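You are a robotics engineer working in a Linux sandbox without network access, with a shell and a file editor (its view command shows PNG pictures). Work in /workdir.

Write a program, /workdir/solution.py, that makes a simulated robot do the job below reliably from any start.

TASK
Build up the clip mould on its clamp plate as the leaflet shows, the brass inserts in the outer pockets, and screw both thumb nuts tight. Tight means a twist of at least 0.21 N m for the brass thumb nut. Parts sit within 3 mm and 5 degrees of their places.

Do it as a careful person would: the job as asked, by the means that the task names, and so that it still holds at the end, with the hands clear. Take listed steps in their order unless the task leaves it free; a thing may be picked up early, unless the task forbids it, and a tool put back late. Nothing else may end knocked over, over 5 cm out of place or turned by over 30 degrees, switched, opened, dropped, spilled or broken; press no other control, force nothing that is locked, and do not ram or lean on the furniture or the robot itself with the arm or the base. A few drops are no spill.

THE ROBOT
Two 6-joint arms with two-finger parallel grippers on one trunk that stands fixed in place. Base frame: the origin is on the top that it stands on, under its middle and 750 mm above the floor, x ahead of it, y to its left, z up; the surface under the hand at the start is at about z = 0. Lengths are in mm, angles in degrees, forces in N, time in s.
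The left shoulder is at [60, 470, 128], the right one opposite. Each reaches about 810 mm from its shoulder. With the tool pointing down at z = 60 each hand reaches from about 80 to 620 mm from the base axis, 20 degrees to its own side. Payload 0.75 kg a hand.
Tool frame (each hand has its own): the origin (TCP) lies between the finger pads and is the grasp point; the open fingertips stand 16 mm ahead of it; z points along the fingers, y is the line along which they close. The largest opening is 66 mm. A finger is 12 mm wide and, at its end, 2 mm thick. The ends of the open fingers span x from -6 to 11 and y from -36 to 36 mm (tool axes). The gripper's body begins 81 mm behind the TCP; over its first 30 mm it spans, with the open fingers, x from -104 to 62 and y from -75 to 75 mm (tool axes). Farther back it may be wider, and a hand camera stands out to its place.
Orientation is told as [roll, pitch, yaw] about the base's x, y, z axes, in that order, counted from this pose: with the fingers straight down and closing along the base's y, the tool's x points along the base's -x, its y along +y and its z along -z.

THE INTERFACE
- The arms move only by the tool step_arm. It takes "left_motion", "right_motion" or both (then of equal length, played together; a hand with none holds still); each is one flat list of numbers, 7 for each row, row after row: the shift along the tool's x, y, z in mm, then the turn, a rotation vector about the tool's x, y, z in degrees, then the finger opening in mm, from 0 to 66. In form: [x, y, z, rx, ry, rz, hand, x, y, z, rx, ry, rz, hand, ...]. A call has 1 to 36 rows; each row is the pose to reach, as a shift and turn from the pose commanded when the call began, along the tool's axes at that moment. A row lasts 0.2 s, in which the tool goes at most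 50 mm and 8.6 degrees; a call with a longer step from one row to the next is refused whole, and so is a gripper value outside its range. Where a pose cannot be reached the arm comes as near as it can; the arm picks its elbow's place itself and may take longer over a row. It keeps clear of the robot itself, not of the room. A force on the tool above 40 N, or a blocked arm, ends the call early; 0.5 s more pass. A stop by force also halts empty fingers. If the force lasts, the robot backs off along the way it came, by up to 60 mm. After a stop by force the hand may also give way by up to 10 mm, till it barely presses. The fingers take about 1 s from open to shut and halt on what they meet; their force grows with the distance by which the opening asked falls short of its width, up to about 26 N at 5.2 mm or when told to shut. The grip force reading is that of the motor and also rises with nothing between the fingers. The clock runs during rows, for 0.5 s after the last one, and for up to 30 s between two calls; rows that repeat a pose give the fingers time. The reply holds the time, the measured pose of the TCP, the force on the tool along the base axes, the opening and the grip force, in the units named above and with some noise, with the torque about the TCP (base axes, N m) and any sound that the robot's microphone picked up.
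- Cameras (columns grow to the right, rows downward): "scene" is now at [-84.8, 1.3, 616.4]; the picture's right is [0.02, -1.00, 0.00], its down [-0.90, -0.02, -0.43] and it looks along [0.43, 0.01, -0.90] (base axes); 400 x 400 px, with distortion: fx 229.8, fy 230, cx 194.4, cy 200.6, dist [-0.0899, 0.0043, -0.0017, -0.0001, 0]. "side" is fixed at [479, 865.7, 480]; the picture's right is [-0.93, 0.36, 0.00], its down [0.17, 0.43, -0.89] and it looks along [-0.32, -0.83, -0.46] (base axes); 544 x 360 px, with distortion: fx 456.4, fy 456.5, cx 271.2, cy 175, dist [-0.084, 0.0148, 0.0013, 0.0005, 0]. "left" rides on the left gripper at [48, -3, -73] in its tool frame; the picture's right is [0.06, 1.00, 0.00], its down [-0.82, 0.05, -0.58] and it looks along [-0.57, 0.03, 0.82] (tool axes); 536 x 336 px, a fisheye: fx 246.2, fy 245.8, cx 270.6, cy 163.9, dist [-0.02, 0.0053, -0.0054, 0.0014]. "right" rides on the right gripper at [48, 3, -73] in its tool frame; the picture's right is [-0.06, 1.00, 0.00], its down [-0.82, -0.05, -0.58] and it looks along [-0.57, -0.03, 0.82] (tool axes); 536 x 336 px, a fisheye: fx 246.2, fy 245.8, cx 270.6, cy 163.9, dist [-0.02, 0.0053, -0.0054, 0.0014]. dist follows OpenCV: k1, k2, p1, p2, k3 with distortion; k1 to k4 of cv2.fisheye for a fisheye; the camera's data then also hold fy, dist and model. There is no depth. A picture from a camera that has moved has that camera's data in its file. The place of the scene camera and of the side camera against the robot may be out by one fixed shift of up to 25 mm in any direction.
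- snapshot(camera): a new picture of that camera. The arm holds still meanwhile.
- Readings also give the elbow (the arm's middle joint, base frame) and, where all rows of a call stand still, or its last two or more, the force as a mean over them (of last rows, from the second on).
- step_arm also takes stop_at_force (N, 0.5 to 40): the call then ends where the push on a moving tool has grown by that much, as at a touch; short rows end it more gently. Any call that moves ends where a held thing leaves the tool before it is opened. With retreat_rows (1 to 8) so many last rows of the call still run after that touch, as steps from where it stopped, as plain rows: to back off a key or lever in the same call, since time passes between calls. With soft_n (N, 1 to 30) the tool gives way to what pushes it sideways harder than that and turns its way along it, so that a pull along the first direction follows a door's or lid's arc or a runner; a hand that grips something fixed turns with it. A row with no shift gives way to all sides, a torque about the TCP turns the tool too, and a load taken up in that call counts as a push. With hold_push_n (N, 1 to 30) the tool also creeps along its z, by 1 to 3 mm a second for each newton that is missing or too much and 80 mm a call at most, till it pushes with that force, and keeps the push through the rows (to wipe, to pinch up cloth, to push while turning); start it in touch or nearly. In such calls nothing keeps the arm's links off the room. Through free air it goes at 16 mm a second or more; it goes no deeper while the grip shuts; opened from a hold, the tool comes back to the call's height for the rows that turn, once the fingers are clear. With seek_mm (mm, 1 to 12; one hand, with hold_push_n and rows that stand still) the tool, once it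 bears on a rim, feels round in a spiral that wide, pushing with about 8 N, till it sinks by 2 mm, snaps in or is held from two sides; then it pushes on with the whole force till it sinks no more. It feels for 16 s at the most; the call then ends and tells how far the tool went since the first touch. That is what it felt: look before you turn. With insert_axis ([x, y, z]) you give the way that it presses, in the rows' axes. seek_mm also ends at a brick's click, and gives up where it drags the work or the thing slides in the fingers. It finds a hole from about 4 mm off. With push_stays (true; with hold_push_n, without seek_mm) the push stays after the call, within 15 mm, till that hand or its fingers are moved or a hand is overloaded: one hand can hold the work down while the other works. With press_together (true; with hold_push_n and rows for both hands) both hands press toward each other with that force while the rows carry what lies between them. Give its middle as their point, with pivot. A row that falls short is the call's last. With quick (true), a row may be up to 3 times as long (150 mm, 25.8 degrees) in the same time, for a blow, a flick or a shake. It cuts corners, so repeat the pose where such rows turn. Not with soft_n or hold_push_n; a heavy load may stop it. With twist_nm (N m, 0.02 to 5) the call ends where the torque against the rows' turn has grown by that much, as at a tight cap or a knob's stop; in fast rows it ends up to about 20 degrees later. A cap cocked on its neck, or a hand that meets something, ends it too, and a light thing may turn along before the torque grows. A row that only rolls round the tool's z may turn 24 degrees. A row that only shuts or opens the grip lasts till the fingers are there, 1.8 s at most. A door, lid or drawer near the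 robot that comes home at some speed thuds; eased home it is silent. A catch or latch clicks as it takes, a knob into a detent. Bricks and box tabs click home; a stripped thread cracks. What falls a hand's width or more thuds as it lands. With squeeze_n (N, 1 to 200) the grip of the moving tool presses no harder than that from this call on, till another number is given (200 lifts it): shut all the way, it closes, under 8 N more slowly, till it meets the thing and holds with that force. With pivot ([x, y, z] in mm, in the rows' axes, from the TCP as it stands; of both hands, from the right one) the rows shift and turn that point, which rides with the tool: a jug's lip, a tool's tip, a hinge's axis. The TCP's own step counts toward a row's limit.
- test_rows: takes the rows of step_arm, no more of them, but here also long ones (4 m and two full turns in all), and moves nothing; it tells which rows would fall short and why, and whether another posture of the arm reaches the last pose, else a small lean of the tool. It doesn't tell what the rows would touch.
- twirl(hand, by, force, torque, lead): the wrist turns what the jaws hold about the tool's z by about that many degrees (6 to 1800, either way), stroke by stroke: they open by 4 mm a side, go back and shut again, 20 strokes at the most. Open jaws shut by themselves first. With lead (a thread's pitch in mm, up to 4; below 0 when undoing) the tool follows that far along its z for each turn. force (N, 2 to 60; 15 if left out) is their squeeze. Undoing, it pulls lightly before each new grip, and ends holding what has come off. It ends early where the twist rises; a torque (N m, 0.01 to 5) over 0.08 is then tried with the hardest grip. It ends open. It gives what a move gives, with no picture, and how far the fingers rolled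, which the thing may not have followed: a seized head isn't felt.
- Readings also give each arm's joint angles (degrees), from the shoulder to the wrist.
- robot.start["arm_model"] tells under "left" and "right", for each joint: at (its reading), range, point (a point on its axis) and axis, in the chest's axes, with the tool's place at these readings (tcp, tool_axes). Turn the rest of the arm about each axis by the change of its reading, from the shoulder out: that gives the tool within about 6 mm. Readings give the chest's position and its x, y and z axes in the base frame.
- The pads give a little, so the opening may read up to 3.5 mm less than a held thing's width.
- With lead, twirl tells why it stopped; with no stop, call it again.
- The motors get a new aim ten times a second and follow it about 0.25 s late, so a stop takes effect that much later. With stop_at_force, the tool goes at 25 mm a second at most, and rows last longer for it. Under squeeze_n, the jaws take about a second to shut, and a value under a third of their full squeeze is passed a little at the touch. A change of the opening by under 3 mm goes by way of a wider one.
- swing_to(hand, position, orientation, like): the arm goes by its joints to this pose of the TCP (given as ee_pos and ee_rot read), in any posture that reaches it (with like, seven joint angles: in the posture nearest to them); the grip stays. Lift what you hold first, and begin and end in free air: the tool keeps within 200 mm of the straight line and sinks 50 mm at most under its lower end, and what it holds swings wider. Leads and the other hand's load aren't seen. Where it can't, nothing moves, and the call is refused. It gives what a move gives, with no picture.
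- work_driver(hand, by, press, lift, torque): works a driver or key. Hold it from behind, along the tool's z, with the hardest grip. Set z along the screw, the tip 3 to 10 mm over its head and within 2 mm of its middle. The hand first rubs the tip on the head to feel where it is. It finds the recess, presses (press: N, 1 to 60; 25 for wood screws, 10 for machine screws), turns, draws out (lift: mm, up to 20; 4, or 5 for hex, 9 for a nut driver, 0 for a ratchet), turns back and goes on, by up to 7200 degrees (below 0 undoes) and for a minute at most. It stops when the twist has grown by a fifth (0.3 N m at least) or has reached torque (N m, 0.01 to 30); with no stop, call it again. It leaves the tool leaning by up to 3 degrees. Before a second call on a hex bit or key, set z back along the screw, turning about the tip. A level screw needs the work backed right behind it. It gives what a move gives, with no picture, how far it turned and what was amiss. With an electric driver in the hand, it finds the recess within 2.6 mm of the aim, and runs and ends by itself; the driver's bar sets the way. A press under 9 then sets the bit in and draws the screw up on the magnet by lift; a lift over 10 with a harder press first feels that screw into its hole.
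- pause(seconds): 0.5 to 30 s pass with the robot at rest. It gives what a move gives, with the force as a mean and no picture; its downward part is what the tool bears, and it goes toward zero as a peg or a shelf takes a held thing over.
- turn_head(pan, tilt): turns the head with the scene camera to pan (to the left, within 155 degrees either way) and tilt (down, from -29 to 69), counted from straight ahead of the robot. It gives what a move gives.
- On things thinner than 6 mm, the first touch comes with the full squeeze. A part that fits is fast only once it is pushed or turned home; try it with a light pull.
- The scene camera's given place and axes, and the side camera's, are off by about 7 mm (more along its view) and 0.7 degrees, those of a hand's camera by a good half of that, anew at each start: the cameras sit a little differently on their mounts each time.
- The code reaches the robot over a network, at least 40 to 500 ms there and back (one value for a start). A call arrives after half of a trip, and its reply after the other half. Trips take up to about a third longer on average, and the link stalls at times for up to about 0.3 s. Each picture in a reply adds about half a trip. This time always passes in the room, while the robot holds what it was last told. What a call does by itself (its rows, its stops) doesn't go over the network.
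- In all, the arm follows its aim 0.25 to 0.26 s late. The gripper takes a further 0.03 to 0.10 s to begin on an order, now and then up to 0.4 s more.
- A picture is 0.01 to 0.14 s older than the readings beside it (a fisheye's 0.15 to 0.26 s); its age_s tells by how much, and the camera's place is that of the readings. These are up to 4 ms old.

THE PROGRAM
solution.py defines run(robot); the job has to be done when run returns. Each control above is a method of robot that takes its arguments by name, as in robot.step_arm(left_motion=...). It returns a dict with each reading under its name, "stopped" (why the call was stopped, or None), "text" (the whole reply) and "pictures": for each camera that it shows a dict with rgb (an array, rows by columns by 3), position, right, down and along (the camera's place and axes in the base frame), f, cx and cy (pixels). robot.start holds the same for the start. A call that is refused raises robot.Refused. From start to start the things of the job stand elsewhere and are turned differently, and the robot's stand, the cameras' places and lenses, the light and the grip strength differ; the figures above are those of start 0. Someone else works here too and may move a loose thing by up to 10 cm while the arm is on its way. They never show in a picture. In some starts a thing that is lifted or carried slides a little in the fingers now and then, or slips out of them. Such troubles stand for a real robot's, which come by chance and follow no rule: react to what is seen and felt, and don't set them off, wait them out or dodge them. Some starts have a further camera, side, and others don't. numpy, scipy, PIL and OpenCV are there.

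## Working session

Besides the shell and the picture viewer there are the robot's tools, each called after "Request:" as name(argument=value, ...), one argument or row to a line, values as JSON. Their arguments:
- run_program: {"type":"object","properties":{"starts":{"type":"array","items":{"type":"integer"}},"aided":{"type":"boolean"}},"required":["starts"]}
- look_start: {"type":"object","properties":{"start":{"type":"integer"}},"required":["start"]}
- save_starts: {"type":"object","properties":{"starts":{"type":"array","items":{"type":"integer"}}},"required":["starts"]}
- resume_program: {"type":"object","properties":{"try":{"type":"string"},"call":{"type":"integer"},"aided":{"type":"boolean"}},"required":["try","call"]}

Start 0 reads:
clock: 0.0
left_ee_pos: [336.9, 110.6, 260.7]
left_ee_rot: [0.6, 0.4, 0.0]
left_force: [0.2, -0.2, 0.4]
left_ft_torque: [0.04, 0.0, 0.04]
left_opening: 65.9
left_grip_force: 0.1
left_joint angles: [52.4, 21.7, 0.0, 53.8, 0.0, 105.3, 52.4]
left_elbow: [161.0, 338.9, 385.1]
right_ee_pos: [316.8, -158.5, 261.9]
right_ee_rot: [-0.5, 0.5, 0.1]
right_force: [-0.4, -0.2, -0.1]
right_ft_torque: [-0.02, -0.04, -0.02]
right_opening: 65.9
right_grip_force: 0.1
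right_joint angles: [50.5, 9.8, 0.0, 71.0, 0.1, 99.9, 50.3]
right_elbow: [130.0, -385.2, 413.8]
chest position: [0.0, -0.1, 128.0]
chest axes: [[1.0, 0.0004, 0.0], [-0.0004, 1.0, 0.0], [0.0, 0.0, 1.0]]
head pan, tilt: [1.0, 64.7]
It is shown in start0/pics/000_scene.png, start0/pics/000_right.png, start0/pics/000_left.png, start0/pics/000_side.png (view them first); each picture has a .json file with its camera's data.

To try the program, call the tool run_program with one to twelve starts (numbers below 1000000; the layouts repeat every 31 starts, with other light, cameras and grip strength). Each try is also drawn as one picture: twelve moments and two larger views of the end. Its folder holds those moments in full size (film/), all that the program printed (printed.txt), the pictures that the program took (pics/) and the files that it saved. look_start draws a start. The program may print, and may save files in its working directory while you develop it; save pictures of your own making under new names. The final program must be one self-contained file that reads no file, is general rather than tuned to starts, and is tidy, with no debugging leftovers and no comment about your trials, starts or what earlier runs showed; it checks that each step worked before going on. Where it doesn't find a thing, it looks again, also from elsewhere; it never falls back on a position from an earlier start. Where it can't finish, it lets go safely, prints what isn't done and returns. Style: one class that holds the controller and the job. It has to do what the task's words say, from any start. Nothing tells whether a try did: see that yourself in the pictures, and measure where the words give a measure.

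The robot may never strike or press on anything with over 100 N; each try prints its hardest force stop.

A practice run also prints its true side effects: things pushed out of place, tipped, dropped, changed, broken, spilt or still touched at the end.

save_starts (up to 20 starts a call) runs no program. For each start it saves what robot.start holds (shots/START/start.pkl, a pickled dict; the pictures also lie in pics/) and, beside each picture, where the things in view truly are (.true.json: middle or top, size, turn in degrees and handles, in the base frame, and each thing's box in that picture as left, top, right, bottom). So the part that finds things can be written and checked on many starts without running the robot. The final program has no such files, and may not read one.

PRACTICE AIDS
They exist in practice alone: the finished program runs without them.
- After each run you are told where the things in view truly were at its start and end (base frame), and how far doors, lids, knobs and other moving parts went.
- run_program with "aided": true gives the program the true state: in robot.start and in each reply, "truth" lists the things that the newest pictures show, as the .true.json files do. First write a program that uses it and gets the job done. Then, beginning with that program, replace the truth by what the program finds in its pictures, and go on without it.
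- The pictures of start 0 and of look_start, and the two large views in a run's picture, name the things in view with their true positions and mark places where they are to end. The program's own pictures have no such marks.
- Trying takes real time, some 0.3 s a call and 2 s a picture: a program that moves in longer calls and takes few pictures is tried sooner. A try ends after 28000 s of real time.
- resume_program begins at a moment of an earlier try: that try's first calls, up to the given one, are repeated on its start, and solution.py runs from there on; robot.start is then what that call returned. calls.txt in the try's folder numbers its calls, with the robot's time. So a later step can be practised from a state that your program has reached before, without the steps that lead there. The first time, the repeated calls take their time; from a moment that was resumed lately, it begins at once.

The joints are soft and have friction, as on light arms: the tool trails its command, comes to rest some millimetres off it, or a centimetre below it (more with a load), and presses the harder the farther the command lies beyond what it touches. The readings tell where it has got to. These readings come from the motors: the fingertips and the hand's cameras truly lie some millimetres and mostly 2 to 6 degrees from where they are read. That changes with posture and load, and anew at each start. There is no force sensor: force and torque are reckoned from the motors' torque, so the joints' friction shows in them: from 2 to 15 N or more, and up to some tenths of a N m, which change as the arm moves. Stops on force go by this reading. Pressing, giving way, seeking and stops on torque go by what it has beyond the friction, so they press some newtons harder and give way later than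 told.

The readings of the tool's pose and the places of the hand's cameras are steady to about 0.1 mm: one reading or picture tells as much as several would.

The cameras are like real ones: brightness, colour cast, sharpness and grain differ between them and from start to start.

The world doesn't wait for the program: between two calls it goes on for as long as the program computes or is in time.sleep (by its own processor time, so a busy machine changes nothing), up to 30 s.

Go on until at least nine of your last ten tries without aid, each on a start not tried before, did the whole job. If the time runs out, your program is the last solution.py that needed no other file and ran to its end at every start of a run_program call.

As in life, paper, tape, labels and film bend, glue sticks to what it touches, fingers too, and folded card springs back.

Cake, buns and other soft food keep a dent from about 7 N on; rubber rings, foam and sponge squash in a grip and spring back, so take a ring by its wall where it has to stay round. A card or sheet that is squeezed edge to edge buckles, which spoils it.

```bash
cd /workdir; ls -laR . | head -60; nproc; free -g; python3 -c "import sys,numpy,scipy,cv2,PIL;print(sys.version,numpy.__version__,scipy.__version__,cv2.__version__,PIL.__version__)"
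```

```text
.:
total 16
drwxr-xr-x  4 agent agent 4096 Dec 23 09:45 .
drwxr-xr-x 22 root  root  4096 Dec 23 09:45 ..
drwxr-xr-x  2 agent agent 4096 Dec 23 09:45 pics
drwxr-xr-x  3 agent agent 4096 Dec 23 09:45 start0

./pics:
total 8
drwxr-xr-x 2 agent agent 4096 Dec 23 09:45 .
drwxr-xr-x 4 agent agent 4096 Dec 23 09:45 ..

./start0:
total 12
drwxr-xr-x 3 agent agent 4096 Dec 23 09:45 .
drwxr-xr-x 4 agent agent 4096 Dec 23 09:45 ..
drwxr-xr-x 2 agent agent 4096 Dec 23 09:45 pics

./start0/pics:
total 1044
drwxr-xr-x 2 agent agent   4096 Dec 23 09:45 .
drwxr-xr-x 3 agent agent   4096 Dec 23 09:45 ..
-rw-r--r-- 1 agent agent    270 Jan  1  1970 000_left.json
-rw-r--r-- 1 agent agent 274192 Jan  1  1970 000_left.png
-rw-r--r-- 1 agent agent    273 Jan  1  1970 000_right.json
-rw-r--r-- 1 agent agent 232212 Jan  1  1970 000_right.png
-rw-r--r-- 1 agent agent    271 Jan  1  1970 000_scene.json
-rw-r--r-- 1 agent agent 249725 Jan  1  1970 000_scene.png
-rw-r--r-- 1 agent agent    270 Jan  1  1970 000_side.json
-rw-r--r-- 1 agent agent 282783 Jan  1  1970 000_side.png
2
               total        used        free      shared  buff/cache   available
Mem:               3           0           3           0           0           3
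Swap:              0           0           0
3.13.15 (main, Aug  5 2026, 12:25:43) [GCC 15.3.0] 2.3.5 1.16.1 4.12.0 12.3.0
```

View /workdir/start0/pics/000_scene.png

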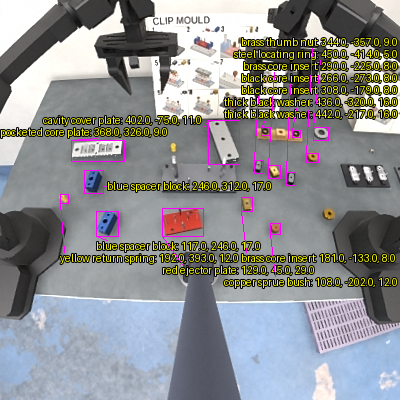

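View /workdir/start0/pics/000_right.png

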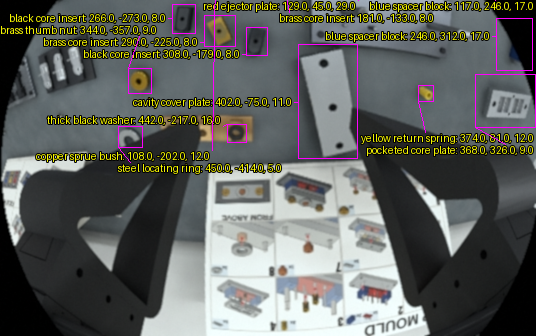

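View /workdir/start0/pics/000_left.png

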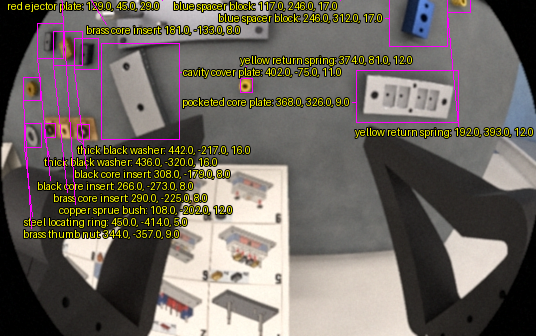

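View /workdir/start0/pics/000_side.png

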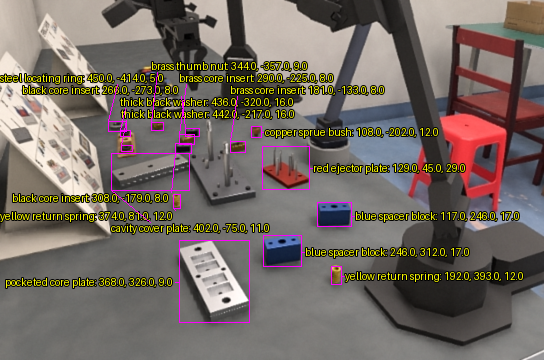

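Request:
save_starts(
  starts=[0,1,2,3,4,5,6,7,8,9,10,11,12,13,14,15],
)

```text
shots/0: start.pkl, pics/000_scene.true.json, pics/000_right.true.json, pics/000_left.true.json, pics/000_side.true.json
shots/1: start.pkl, pics/000_scene.true.json, pics/000_right.true.json, pics/000_left.true.json, pics/000_side.true.json
shots/2: start.pkl, pics/000_scene.true.json, pics/000_right.true.json, pics/000_left.true.json, pics/000_side.true.json
shots/3: start.pkl, pics/000_scene.true.json, pics/000_right.true.json, pics/000_left.true.json, pics/000_side.true.json
shots/4: start.pkl, pics/000_scene.true.json, pics/000_right.true.json, pics/000_left.true.json, pics/000_side.true.json
shots/5: start.pkl, pics/000_scene.true.json, pics/000_right.true.json, pics/000_left.true.json, pics/000_side.true.json
shots/6: start.pkl, pics/000_scene.true.json, pics/000_right.true.json, pics/000_left.true.json, pics/000_side.true.json
shots/7: start.pkl, pics/000_scene.true.json, pics/000_right.true.json, pics/000_left.true.json, pics/000_side.true.json
shots/8: start.pkl, pics/000_scene.true.json, pics/000_right.true.json, pics/000_left.true.json, pics/000_side.true.json
shots/9: start.pkl, pics/000_scene.true.json, pics/000_right.true.json, pics/000_left.true.json, pics/000_side.true.json
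shots/10: start.pkl, pics/000_scene.true.json, pics/000_right.true.json, pics/000_left.true.json, pics/000_side.true.json
shots/11: start.pkl, pics/000_scene.true.json, pics/000_right.true.json, pics/000_left.true.json, pics/000_side.true.json
shots/12: start.pkl, pics/000_scene.true.json, pics/000_right.true.json, pics/000_left.true.json, pics/000_side.true.json
shots/13: start.pkl, pics/000_scene.true.json, pics/000_right.true.json, pics/000_left.true.json, pics/000_side.true.json
shots/14: start.pkl, pics/000_scene.true.json, pics/000_right.true.json, pics/000_left.true.json, pics/000_side.true.json
shots/15: start.pkl, pics/000_scene.true.json, pics/000_right.true.json, pics/000_left.true.json, pics/000_side.true.json
```

```bash
cd /workdir; cat start0/pics/*.json
```

```text
{"position": [289.7, 106.6, 334.7], "right": [-0.0609, 0.9981, 0.0096], "down": [0.8207, 0.0446, 0.5696], "along": [0.5681, 0.0426, -0.8219], "f": 246.2, "cx": 270.6, "cy": 163.9, "fy": 245.8, "dist": [-0.02, 0.0053, -0.0054, 0.0014], "model": "fisheye", "age_s": 0.182}{"position": [270.1, -154.3, 335.5], "right": [0.0571, 0.9983, -0.0106], "down": [0.8215, -0.0409, 0.5687], "along": [0.5673, -0.0411, -0.8225], "f": 246.2, "cx": 270.6, "cy": 163.9, "fy": 245.8, "dist": [-0.02, 0.0053, -0.0054, 0.0014], "model": "fisheye", "age_s": 0.193}{"position": [-84.8, 1.3, 616.4], "right": [0.0177, -0.9998, 0.0], "down": [-0.9038, -0.016, -0.4276], "along": [0.4275, 0.0076, -0.904], "f": 229.8, "cx": 194.4, "cy": 200.6, "fy": 230.0, "dist": [-0.0899, 0.0043, -0.0017, -0.0001, 0], "model": "radial", "age_s": 0.025}{"position": [479.0, 865.7, 480.0], "right": [-0.9321, 0.3621, 0.0], "down": [0.166, 0.4274, -0.8887], "along": [-0.3218, -0.8284, -0.4585], "f": 456.4, "cx": 271.2, "cy": 175.0, "fy": 456.5, "dist":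 [-0.084, 0.0148, 0.0013, 0.0005, 0], "model": "radial", "age_s": 0.05}
```

```bash
cd /workdir; ls shots/0 shots/0/pics; for c in scene right left side; do echo == $c; cat shots/0/pics/000_$c.true.json; echo; done; python3 -c "
import pickle
d=pickle.load(open('shots/0/start.pkl','rb'))
for k,v in d.items():
    if k=='pictures':
        for c,p in v.items(): print(c,{kk:(vv if kk!='rgb' else vv.shape) for kk,vv in p.items()})
    else: print(k,':',v)
"
```

```text
shots/0:
pics
start.pkl

shots/0/pics:
000_left.json
000_left.png
000_left.true.json
000_right.json
000_right.png
000_right.true.json
000_scene.json
000_scene.png
000_scene.true.json
000_side.json
000_side.png
000_side.true.json
== scene
{"time_s": 0.0, "things": [{"name": "blue spacer block", "centre": [246.0, 312.0, 17.0], "size": [26.0, 56.0, 34.0], "yaw": 83.0, "tilt": 0, "foot_top_z": [0.0, 34.0], "box": [84, 170, 103, 193]}, {"name": "yellow return spring", "centre": [374.0, 81.0, 12.0], "size": [14.0, 14.0, 23.0], "yaw": 87.0, "tilt": 0, "foot_top_z": [0.0, 23.0]}, {"name": "thick black washer", "centre": [442.0, -217.0, 16.0], "size": [26.0, 26.0, 5.0], "yaw": -94.0, "tilt": 0, "foot_top_z": [13.0, 18.0], "box": [261, 127, 269, 135]}, {"name": "blue spacer block", "centre": [117.0, 246.0, 17.0], "size": [26.0, 56.0, 34.0], "yaw": 73.0, "tilt": 0, "foot_top_z": [0.0, 34.0], "box": [96, 211, 118, 236]}, {"name": "yellow return spring", "centre": [192.0, 393.0, 12.0], "size": [14.0, 14.0, 23.0], "yaw": -96.0, "tilt": 0, "foot_top_z": [0.0, 23.0], "box": [60, 194, 68, 203]}, {"name": "thick black washer", "centre": [436.0, -320.0, 16.0], "size": [26.0, 26.0, 5.0], "yaw": -94.0, "tilt": 0, "foot_top_z": [13.0, 18.0], "box": [292, 130, 300, 137]}, {"name": "red ejector plate", "centre": [129.0, 45.0, 29.0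], "size": [100.0, 56.0, 58.0], "yaw": 103.0, "tilt": 0, "foot_top_z": [0.0, 58.0], "box": [162, 208, 203, 236]}, {"name": "pocketed core plate", "centre": [368.0, 326.0, 9.0], "size": [160.0, 56.0, 18.0], "yaw": -86.0, "tilt": 0, "foot_top_z": [0.0, 18.0], "box": [71, 140, 124, 161]}, {"name": "brass core insert", "centre": [181.0, -133.0, 8.0], "size": [20.0, 34.0, 16.0], "yaw": -84.0, "tilt": 0, "foot_top_z": [0.0, 16.0], "box": [241, 197, 252, 211]}, {"name": "black core insert", "centre": [308.0, -179.0, 8.0], "size": [20.0, 34.0, 16.0], "yaw": -106.0, "tilt": 0, "foot_top_z": [0.0, 16.0], "box": [254, 160, 263, 173]}, {"name": "black core insert", "centre": [266.0, -273.0, 8.0], "size": [20.0, 34.0, 16.0], "yaw": -105.0, "tilt": 0, "foot_top_z": [0.0, 16.0], "box": [286, 172, 295, 185]}, {"name": "brass core insert", "centre": [290.0, -225.0, 8.0], "size": [20.0, 34.0, 16.0], "yaw": -70.0, "tilt": 0, "foot_top_z": [0.0, 16.0], "box": [268, 165, 280, 178]}, {"name": "cavity cover plate", "centre": [402.0, -75.0, 11.0], "size": [160.0, 56.0, 22.0], "yaw": -166.0, "tilt": 0, "foot_top_z": [0.0, 22.0], "box": [208, 120, 239, 164]}, {"name": "copper sprue bush", "centre": [108.0, -202.0, 12.0], "size": [24.0, 24.0, 24.0], "yaw": -5.0, "tilt": 0, "foot_top_z": [0.0, 25.0], "box": [270, 223, 280, 234]}, {"name": "steel locating ring", "centre": [450.0, -414.0, 5.0], "size": [48.0, 48.0, 10.0], "yaw": 18.0, "tilt": 0, "foot_top_z": [0.0, 10.0], "box": [313, 127, 328, 140]}, {"name": "brass thumb nut", "centre": [344.0, -357.0, 9.0], "size": [30.0, 30.0, 17.0], "yaw": -36.0, "tilt": 0, "foot_top_z": [0.0, 17.0], "box": [306, 153, 318, 162]}]}
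== right
{"time_s": 0.0, "things": [{"name": "blue spacer block", "centre": [246.0, 312.0, 17.0], "size": [26.0, 56.0, 34.0], "yaw": 83.0, "tilt": 0, "foot_top_z": [0.0, 34.0], "box": [496, 18, 532, 70]}, {"name": "yellow return spring", "centre": [374.0, 81.0, 12.0], "size": [14.0, 14.0, 23.0], "yaw": 87.0, "tilt": 0, "foot_top_z": [0.0, 23.0], "box": [418, 85, 433, 101]}, {"name": "thick black washer", "centre": [442.0, -217.0, 16.0], "size": [26.0, 26.0, 5.0], "yaw": -94.0, "tilt": 0, "foot_top_z": [13.0, 18.0], "box": [227, 124, 246, 142]}, {"name": "blue spacer block", "centre": [117.0, 246.0, 17.0], "size": [26.0, 56.0, 34.0], "yaw": 73.0, "tilt": 0, "foot_top_z": [0.0, 34.0], "box": [488, -30, 503, -9]}, {"name": "yellow return spring", "centre": [192.0, 393.0, 12.0], "size": [14.0, 14.0, 23.0], "yaw": -96.0, "tilt": 0, "foot_top_z": [0.0, 23.0]}, {"name": "thick black washer", "centre": [436.0, -320.0, 16.0], "size": [26.0, 26.0, 5.0], "yaw": -94.0, "tilt": 0, "foot_top_z": [13.0, 18.0]}, {"name": "red ejector plate", "centre": [129.0, 45.0, 29.0], "size": [100.0, 56.0, 58.0], "yaw": 103.0, "tilt": 0, "foot_top_z": [0.0, 58.0], "box": [362, -97, 489, -4]}, {"name": "pocketed core plate", "centre": [368.0, 326.0, 9.0], "size": [160.0, 56.0, 18.0], "yaw": -86.0, "tilt": 0, "foot_top_z": [0.0, 18.0], "box": [475, 74, 535, 127]}, {"name": "brass core insert", "centre": [181.0, -133.0, 8.0], "size": [20.0, 34.0, 16.0], "yaw": -84.0, "tilt": 0, "foot_top_z": [0.0, 16.0], "box": [279, -65, 299, -37]}, {"name": "black core insert", "centre": [308.0, -179.0, 8.0], "size": [20.0, 34.0, 16.0], "yaw": -106.0, "tilt": 0, "foot_top_z": [0.0, 16.0], "box": [246, 27, 267, 55]}, {"name": "black core insert", "centre": [266.0, -273.0, 8.0], "size": [20.0, 34.0, 16.0], "yaw": -105.0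, "tilt": 0, "foot_top_z": [0.0, 16.0], "box": [172, 4, 195, 33]}, {"name": "brass core insert", "centre": [290.0, -225.0, 8.0], "size": [20.0, 34.0, 16.0], "yaw": -70.0, "tilt": 0, "foot_top_z": [0.0, 16.0], "box": [204, 15, 235, 46]}, {"name": "cavity cover plate", "centre": [402.0, -75.0, 11.0], "size": [160.0, 56.0, 22.0], "yaw": -166.0, "tilt": 0, "foot_top_z": [0.0, 22.0], "box": [298, 44, 357, 158]}, {"name": "copper sprue bush", "centre": [108.0, -202.0, 12.0], "size": [24.0, 24.0, 24.0], "yaw": -5.0, "tilt": 0, "foot_top_z": [0.0, 25.0], "box": [216, -104, 243, -85]}, {"name": "steel locating ring", "centre": [450.0, -414.0, 5.0], "size": [48.0, 48.0, 10.0], "yaw": 18.0, "tilt": 0, "foot_top_z": [0.0, 10.0], "box": [118, 126, 142, 147]}, {"name": "brass thumb nut", "centre": [344.0, -357.0, 9.0], "size": [30.0, 30.0, 17.0], "yaw": -36.0, "tilt": 0, "foot_top_z": [0.0, 17.0], "box": [128, 68, 151, 93]}]}
== left
{"time_s": 0.0, "things": [{"name": "blue spacer block", "centre": [246.0, 312.0, 17.0], "size": [26.0, 56.0, 34.0], "yaw": 83.0, "tilt": 0, "foot_top_z": [0.0, 34.0], "box": [389, -12, 447, 46]}, {"name": "yellow return spring", "centre": [374.0, 81.0, 12.0], "size": [14.0, 14.0, 23.0], "yaw": 87.0, "tilt": 0, "foot_top_z": [0.0, 23.0], "box": [240, 78, 252, 92]}, {"name": "thick black washer", "centre": [442.0, -217.0, 16.0], "size": [26.0, 26.0, 5.0], "yaw": -94.0, "tilt": 0, "foot_top_z": [13.0, 18.0], "box": [77, 124, 89, 139]}, {"name": "blue spacer block", "centre": [117.0, 246.0, 17.0], "size": [26.0, 56.0, 34.0], "yaw": 73.0, "tilt": 0, "foot_top_z": [0.0, 34.0], "box": [344, -101, 424, -40]}, {"name": "yellow return spring", "centre": [192.0, 393.0, 12.0], "size": [14.0, 14.0, 23.0], "yaw": -96.0, "tilt": 0, "foot_top_z": [0.0, 23.0], "box": [447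, -10, 470, 12]}, {"name": "thick black washer", "centre": [436.0, -320.0, 16.0], "size": [26.0, 26.0, 5.0], "yaw": -94.0, "tilt": 0, "foot_top_z": [13.0, 18.0], "box": [44, 123, 55, 137]}, {"name": "red ejector plate", "centre": [129.0, 45.0, 29.0], "size": [100.0, 56.0, 58.0], "yaw": 103.0, "tilt": 0, "foot_top_z": [0.0, 58.0], "box": [166, -108, 269, -50]}, {"name": "pocketed core plate", "centre": [368.0, 326.0, 9.0], "size": [160.0, 56.0, 18.0], "yaw": -86.0, "tilt": 0, "foot_top_z": [0.0, 18.0], "box": [356, 70, 458, 122]}, {"name": "brass core insert", "centre": [181.0, -133.0, 8.0], "size": [20.0, 34.0, 16.0], "yaw": -84.0, "tilt": 0, "foot_top_z": [0.0, 16.0], "box": [86, -48, 127, -8]}, {"name": "black core insert", "centre": [308.0, -179.0, 8.0], "size": [20.0, 34.0, 16.0], "yaw": -106.0, "tilt": 0, "foot_top_z": [0.0, 16.0], "box": [74, 38, 98, 69]}, {"name": "black core insert", "centre": [266.0, -273.0, 8.0], "size": [20.0, 34.0, 16.0], "yaw": -105.0, "tilt": 0, "foot_top_z": [0.0, 16.0], "box": [37, 23, 63, 58]}, {"name": "brass core insert", "centre": [290.0, -225.0, 8.0], "size": [20.0, 34.0, 16.0], "yaw": -70.0, "tilt": 0, "foot_top_z": [0.0, 16.0], "box": [53, 31, 82, 65]}, {"name": "cavity cover plate", "centre": [402.0, -75.0, 11.0], "size": [160.0, 56.0, 22.0], "yaw": -166.0, "tilt": 0, "foot_top_z": [0.0, 22.0], "box": [101, 43, 179, 139]}, {"name": "copper sprue bush", "centre": [108.0, -202.0, 12.0], "size": [24.0, 24.0, 24.0], "yaw": -5.0, "tilt": 0, "foot_top_z": [0.0, 25.0], "box": [59, -65, 91, -37]}, {"name": "steel locating ring", "centre": [450.0, -414.0, 5.0], "size": [48.0, 48.0, 10.0], "yaw": 18.0, "tilt": 0, "foot_top_z": [0.0, 10.0], "box": [24, 123, 41, 147]}, {"name": "brass thumb nut", "centre": [344.0, -357.0, 9.0], "size": [30.0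, 30.0, 17.0], "yaw": -36.0, "tilt": 0, "foot_top_z": [0.0, 17.0], "box": [23, 77, 40, 100]}]}
== side
{"time_s": 0.0, "things": [{"name": "blue spacer block", "centre": [246.0, 312.0, 17.0], "size": [26.0, 56.0, 34.0], "yaw": 83.0, "tilt": 0, "foot_top_z": [0.0, 34.0], "box": [263, 235, 301, 266]}, {"name": "yellow return spring", "centre": [374.0, 81.0, 12.0], "size": [14.0, 14.0, 23.0], "yaw": 87.0, "tilt": 0, "foot_top_z": [0.0, 23.0], "box": [173, 194, 180, 208]}, {"name": "thick black washer", "centre": [442.0, -217.0, 16.0], "size": [26.0, 26.0, 5.0], "yaw": -94.0, "tilt": 0, "foot_top_z": [13.0, 18.0], "box": [121, 145, 132, 151]}, {"name": "blue spacer block", "centre": [117.0, 246.0, 17.0], "size": [26.0, 56.0, 34.0], "yaw": 73.0, "tilt": 0, "foot_top_z": [0.0, 34.0], "box": [317, 202, 351, 226]}, {"name": "yellow return spring", "centre": [192.0, 393.0, 12.0], "size": [14.0, 14.0, 23.0], "yaw": -96.0, "tilt": 0, "foot_top_z": [0.0, 23.0], "box": [331, 266, 341, 284]}, {"name": "thick black washer", "centre": [436.0, -320.0, 16.0], "size": [26.0, 26.0, 5.0], "yaw": -94.0, "tilt": 0, "foot_top_z": [13.0, 18.0], "box": [120, 130, 130, 136]}, {"name": "red ejector plate", "centre": [129.0, 45.0, 29.0], "size": [100.0, 56.0, 58.0], "yaw": 103.0, "tilt": 0, "foot_top_z": [0.0, 58.0], "box": [262, 146, 309, 189]}, {"name": "pocketed core plate", "centre": [368.0, 326.0, 9.0], "size": [160.0, 56.0, 18.0], "yaw": -86.0, "tilt": 0, "foot_top_z": [0.0, 18.0], "box": [179, 240, 249, 322]}, {"name": "brass core insert", "centre": [181.0, -133.0, 8.0], "size": [20.0, 34.0, 16.0], "yaw": -84.0, "tilt": 0, "foot_top_z": [0.0, 16.0], "box": [230, 141, 245, 152]}, {"name": "black core insert", "centre": [308.0, -179.0, 8.0], "size": [20.0, 34.0, 16.0], "yaw": -106.0, "tilt": 0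, "foot_top_z": [0.0, 16.0], "box": [175, 143, 191, 153]}, {"name": "black core insert", "centre": [266.0, -273.0, 8.0], "size": [20.0, 34.0, 16.0], "yaw": -105.0, "tilt": 0, "foot_top_z": [0.0, 16.0], "box": [185, 128, 199, 136]}, {"name": "brass core insert", "centre": [290.0, -225.0, 8.0], "size": [20.0, 34.0, 16.0], "yaw": -70.0, "tilt": 0, "foot_top_z": [0.0, 16.0], "box": [179, 134, 194, 144]}, {"name": "cavity cover plate", "centre": [402.0, -75.0, 11.0], "size": [160.0, 56.0, 22.0], "yaw": -166.0, "tilt": 0, "foot_top_z": [0.0, 22.0], "box": [111, 153, 189, 190]}, {"name": "copper sprue bush", "centre": [108.0, -202.0, 12.0], "size": [24.0, 24.0, 24.0], "yaw": -5.0, "tilt": 0, "foot_top_z": [0.0, 25.0], "box": [251, 126, 261, 137]}, {"name": "steel locating ring", "centre": [450.0, -414.0, 5.0], "size": [48.0, 48.0, 10.0], "yaw": 18.0, "tilt": 0, "foot_top_z": [0.0, 10.0], "box": [108, 121, 126, 131]}, {"name": "brass thumb nut", "centre": [344.0, -357.0, 9.0], "size": [30.0, 30.0, 17.0], "yaw": -36.0, "tilt": 0, "foot_top_z": [0.0, 17.0], "box": [151, 122, 163, 130]}]}
stopped : None
text : clock: 0.0
left_ee_pos: [336.9, 110.6, 260.7]
left_ee_rot: [0.6, 0.4, 0.0]
left_force: [0.2, -0.2, 0.4]
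left_ft_torque: [0.04, 0.0, 0.04]
left_opening: 65.9
left_grip_force: 0.1
left_joint angles: [52.4, 21.7, 0.0, 53.8, 0.0, 105.3, 52.4]
left_elbow: [161.0, 338.9, 385.1]
right_ee_pos: [316.8, -158.5, 261.9]
right_ee_rot: [-0.5, 0.5, 0.1]
right_force: [-0.4, -0.2, -0.1]
right_ft_torque: [-0.02, -0.04, -0.02]
right_opening: 65.9
right_grip_force: 0.1
right_joint angles: [50.5, 9.8, 0.0, 71.0, 0.1, 99.9, 50.3]
right_elbow: [130.0, -385.2, 413.8]
chest position: [0.0, -0.1, 128.0]
chest axes: [[1.0, 0.0004, 0.0], [-0.0004, 1.0, 0.0], [0.0, 0.0, 1.0]]
head pan, tilt: [1.0, 64.7]
clock : 0.0
left_ee_pos : [336.9, 110.6, 260.7]
left_ee_rot : [0.6, 0.4, 0.0]
left_force : [0.2, -0.2, 0.4]
left_ft_torque : [0.04, 0.0, 0.04]
left_opening : 65.9
left_grip_force : 0.1
left_joint angles : [52.4, 21.7, 0.0, 53.8, 0.0, 105.3, 52.4]
left_elbow : [161.0, 338.9, 385.1]
right_ee_pos : [316.8, -158.5, 261.9]
right_ee_rot : [-0.5, 0.5, 0.1]
right_force : [-0.4, -0.2, -0.1]
right_ft_torque : [-0.02, -0.04, -0.02]
right_opening : 65.9
right_grip_force : 0.1
right_joint angles : [50.5, 9.8, 0.0, 71.0, 0.1, 99.9, 50.3]
right_elbow : [130.0, -385.2, 413.8]
chest position : [0.0, -0.1, 128.0]
chest axes : [[1.0, 0.0004, 0.0], [-0.0004, 1.0, 0.0], [0.0, 0.0, 1.0]]
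head pan, tilt : [1.0, 64.7]
scene {'position': array([-84.8,   1.3, 616.4]), 'right': array([ 0.0177, -0.9998,  0.    ]), 'down': array([-0.9038, -0.016 , -0.4276]), 'along': array([ 0.4275,  0.0076, -0.904 ]), 'f': 229.8, 'cx': 194.4, 'cy': 200.6, 'fy': 230.0, 'dist': array([-0.0899,  0.0043, -0.0017, -0.0001,  0.    ]), 'model': 'radial', 'age_s': 0.025, 'rgb': (400, 400, 3)}
right {'position': array([ 270.1, -154.3,  335.5]), 'right': array([ 0.0571,  0.9983, -0.0106]), 'down': array([ 0.8215, -0.0409,  0.5687]), 'along': array([ 0.5673, -0.0411, -0.8225]), 'f': 246.2, 'cx': 270.6, 'cy': 163.9, 'fy': 245.8, 'dist': array([-0.02  ,  0.0053, -0.0054,  0.0014]), 'model': 'fisheye', 'age_s': 0.193, 'rgb': (336, 536, 3)}
left {'position': array([289.7, 106.6, 334.7]), 'right': array([-0.0609,  0.9981,  0.0096]), 'down': array([0.8207, 0.0446, 0.5696]), 'along': array([ 0.5681,  0.0426, -0.8219]), 'f': 246.2, 'cx': 270.6, 'cy': 163.9, 'fy': 245.8, 'dist': array([-0.02  ,  0.0053, -0.0054,  0.0014]), 'model': 'fisheye', 'age_s': 0.182, 'rgb': (336, 536, 3)}
side {'position': array([479. , 865.7, 480. ]), 'right': array([-0.9321,  0.3621,  0.    ]), 'down': array([ 0.166 ,  0.4274, -0.8887]), 'along': array([-0.3218, -0.8284, -0.4585]), 'f': 456.4, 'cx': 271.2, 'cy': 175.0, 'fy': 456.5, 'dist': array([-0.084 ,  0.0148,  0.0013,  0.0005,  0.    ]), 'model': 'radial', 'age_s': 0.05, 'rgb': (360, 544, 3)}
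arm_model : {'left': {'at': [52.4, 21.65, 0.0, 53.77, -0.02, 105.32, 52.36], 'range': [[-175.0, 175.0], [-104.0, 70.0], [0.0, 0.0], [2.0, 178.0], [-175.0, 175.0], [-105.0, 126.0], [-175.0, 175.0]], 'point': [[60.0, 470.0, -48.0], [60.0, 470.0, 0.0], [60.0, 470.0, 0.0], [161.3, 338.5, 256.9], [279.4, 185.1, 307.2], [338.5, 108.4, 332.4], [337.7, 109.5, 227.7]], 'axis': [[0.0, 0.0, -1.0], [0.7923, 0.6102, 0.0], [0.0, 0.0, 0.0], [0.7923, 0.6102, 0.0], [-0.5905, 0.7668, -0.2517], [0.7922, 0.6103, 0.0003], [0.0076, -0.0105, 0.9999]], 'slides': [False, False, False, False, False, False, False], 'tcp': [337.0, 110.5, 132.7], 'tool_axes': [[-1.0, -0.0002, 0.0068], [-0.0001, 0.9999, 0.0105], [-0.0068, 0.0105, -0.9999]]}, 'right': {'at': [50.47, 9.8, 0.0, 70.98, 0.07, 99.94, 50.34], 'range': [[-175.0, 175.0], [-104.0, 70.0], [0.0, 0.0], [2.0, 178.0], [-175.0, 175.0], [-105.0, 126.0], [-175.0, 175.0]], 'point': [[60.0, -470.0, -48.0], [60.0, -470.0, 0.0], [60.0, -470.0, 0.0], [129.9, -385.3, 285.5], [255.5, -233.1, 317.5], [318.3, -156.9, 333.6], [317.4, -157.9, 228.8]], 'axis': [[0.0, 0.0, 1.0], [-0.7713, 0.6365, 0.0], [0.0, 0.0, 0.0], [-0.7713, 0.6365, 0.0], [0.6283, 0.7613, 0.1601], [-0.7714, 0.6363, 0.0012], [-0.009, -0.009, -0.9999]], 'slides': [False, False, False, False, False, False, False], 'tcp': [316.6, -158.8, 133.8], 'tool_axes': [[-1.0, -0.0016, 0.0082], [-0.0017, 1.0, -0.009], [-0.0082, -0.009, -0.9999]]}}
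```

```bash
cd /workdir; mkdir -p v; cat > up.py <<'E'
import sys,cv2
def up(src,dst,s=3,box=None):
    im=cv2.imread(src)
    if box: im=im[box[1]:box[3],box[0]:box[2]]
    cv2.imwrite(dst,cv2.resize(im,None,fx=s,fy=s,interpolation=cv2.INTER_CUBIC))
if __name__=='__main__':
    a=sys.argv
    up(a[1],a[2],float(a[3]),[int(x) for x in a[4:8]] if len(a)>4 else None)
E
python3 up.py shots/0/pics/000_scene.png v/a.png 3; python3 up.py shots/0/pics/000_right.png v/b.png 2.5;python3 up.py shots/0/pics/000_side.png v/c.png 2.5
```

```text
(no output)
```

View /workdir/v/a.png

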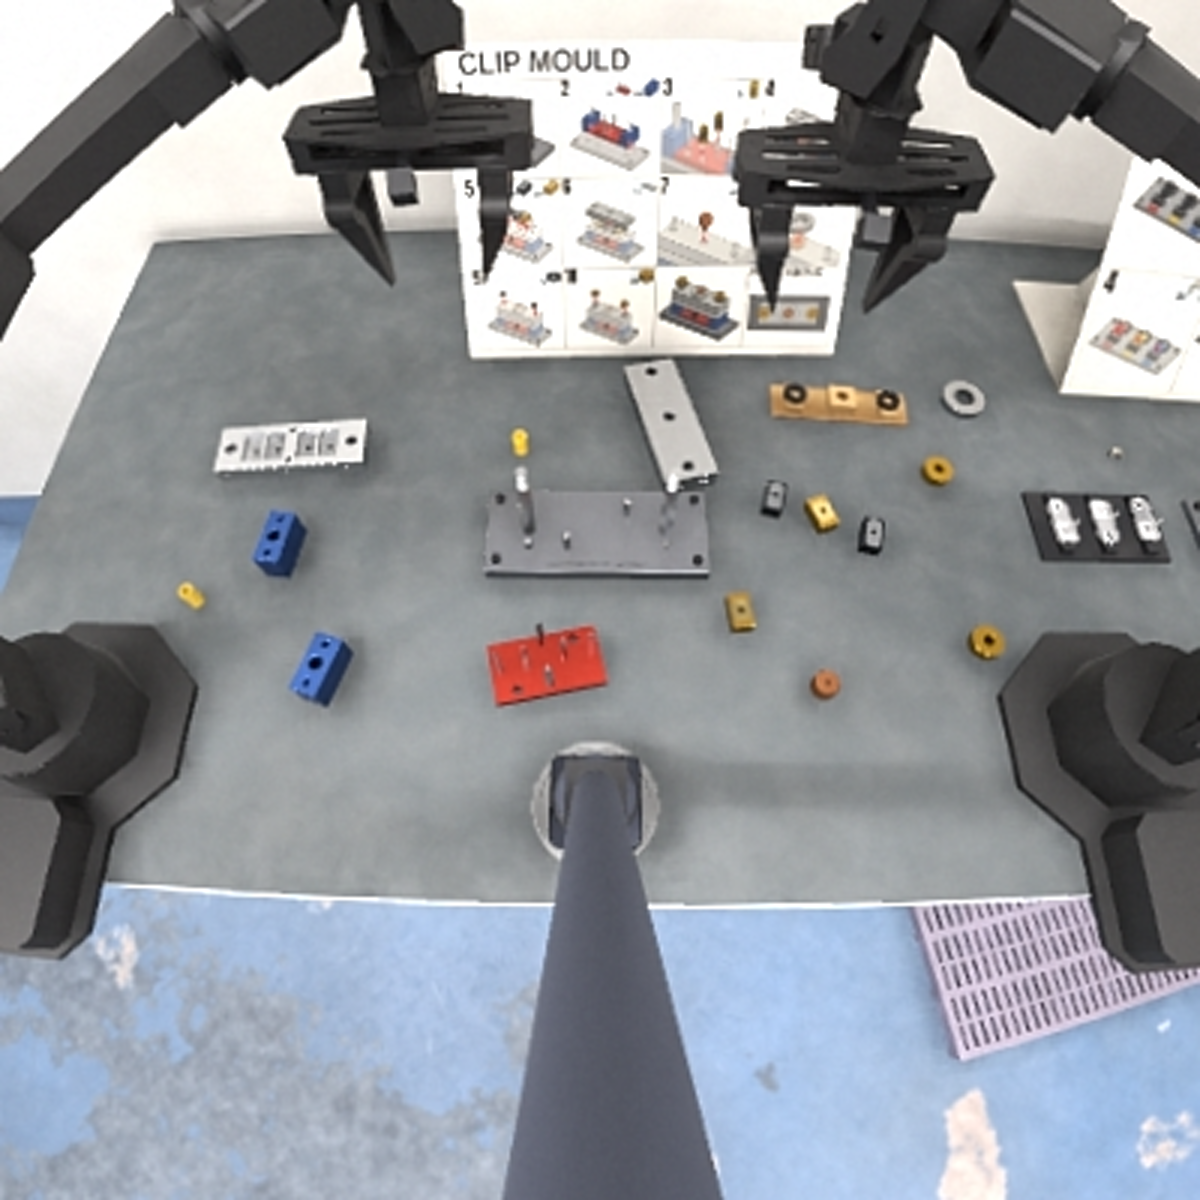

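View /workdir/v/b.png

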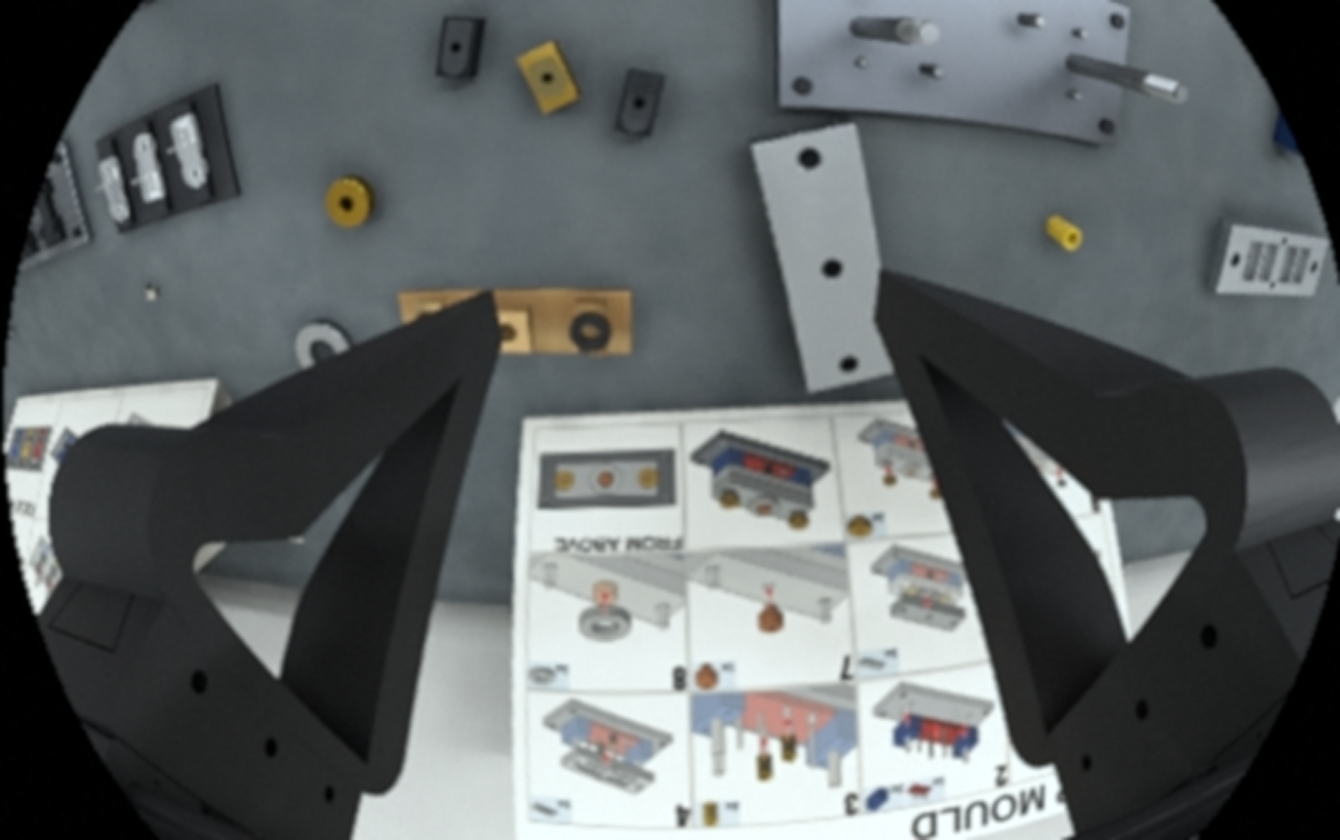

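View /workdir/v/c.png

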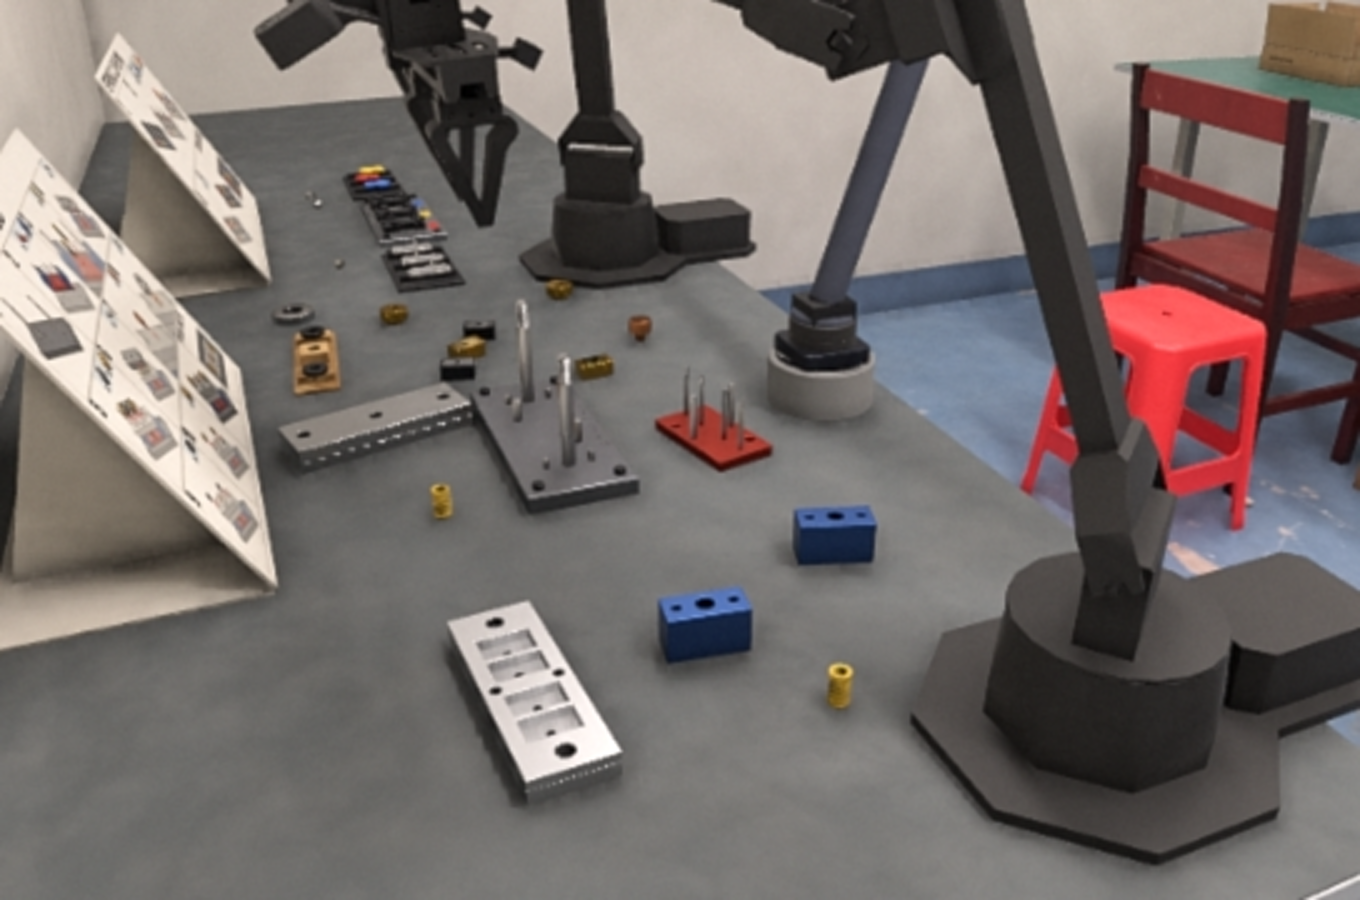

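Request:
save_starts(
  starts=[16,17,18,19,20,21,22,23,24,25,26,27,28,29,30],
)

```text
shots/16: start.pkl, pics/000_scene.true.json, pics/000_right.true.json, pics/000_left.true.json, pics/000_side.true.json
shots/17: start.pkl, pics/000_scene.true.json, pics/000_right.true.json, pics/000_left.true.json, pics/000_side.true.json
shots/18: start.pkl, pics/000_scene.true.json, pics/000_right.true.json, pics/000_left.true.json, pics/000_side.true.json
shots/19: start.pkl, pics/000_scene.true.json, pics/000_right.true.json, pics/000_left.true.json, pics/000_side.true.json
shots/20: start.pkl, pics/000_scene.true.json, pics/000_right.true.json, pics/000_left.true.json, pics/000_side.true.json
shots/21: start.pkl, pics/000_scene.true.json, pics/000_right.true.json, pics/000_left.true.json, pics/000_side.true.json
shots/22: start.pkl, pics/000_scene.true.json, pics/000_right.true.json, pics/000_left.true.json, pics/000_side.true.json
shots/23: start.pkl, pics/000_scene.true.json, pics/000_right.true.json, pics/000_left.true.json, pics/000_side.true.json
shots/24: start.pkl, pics/000_scene.true.json, pics/000_right.true.json, pics/000_left.true.json, pics/000_side.true.json
shots/25: start.pkl, pics/000_scene.true.json, pics/000_right.true.json, pics/000_left.true.json, pics/000_side.true.json
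shots/26: start.pkl, pics/000_scene.true.json, pics/000_right.true.json, pics/000_left.true.json, pics/000_side.true.json
shots/27: start.pkl, pics/000_scene.true.json, pics/000_right.true.json, pics/000_left.true.json, pics/000_side.true.json
shots/28: start.pkl, pics/000_scene.true.json, pics/000_right.true.json, pics/000_left.true.json, pics/000_side.true.json
shots/29: start.pkl, pics/000_scene.true.json, pics/000_right.true.json, pics/000_left.true.json, pics/000_side.true.json
shots/30: start.pkl, pics/000_scene.true.json, pics/000_right.true.json, pics/000_left.true.json, pics/000_side.true.json
```

```bash
cd /workdir; python3 -c "
import cv2,numpy as np
for k in range(2):
    ims=[cv2.resize(cv2.imread(f'shots/{i}/pics/000_scene.png')[30:320],None,fx=1.6,fy=1.6,interpolation=cv2.INTER_CUBIC) for i in range(1+6*k,7+6*k)]
    cv2.imwrite(f'v/m{k}.png',np.vstack([np.hstack(ims[0:3]),np.hstack(ims[3:6])]))
"
```

```text
(no output)
```

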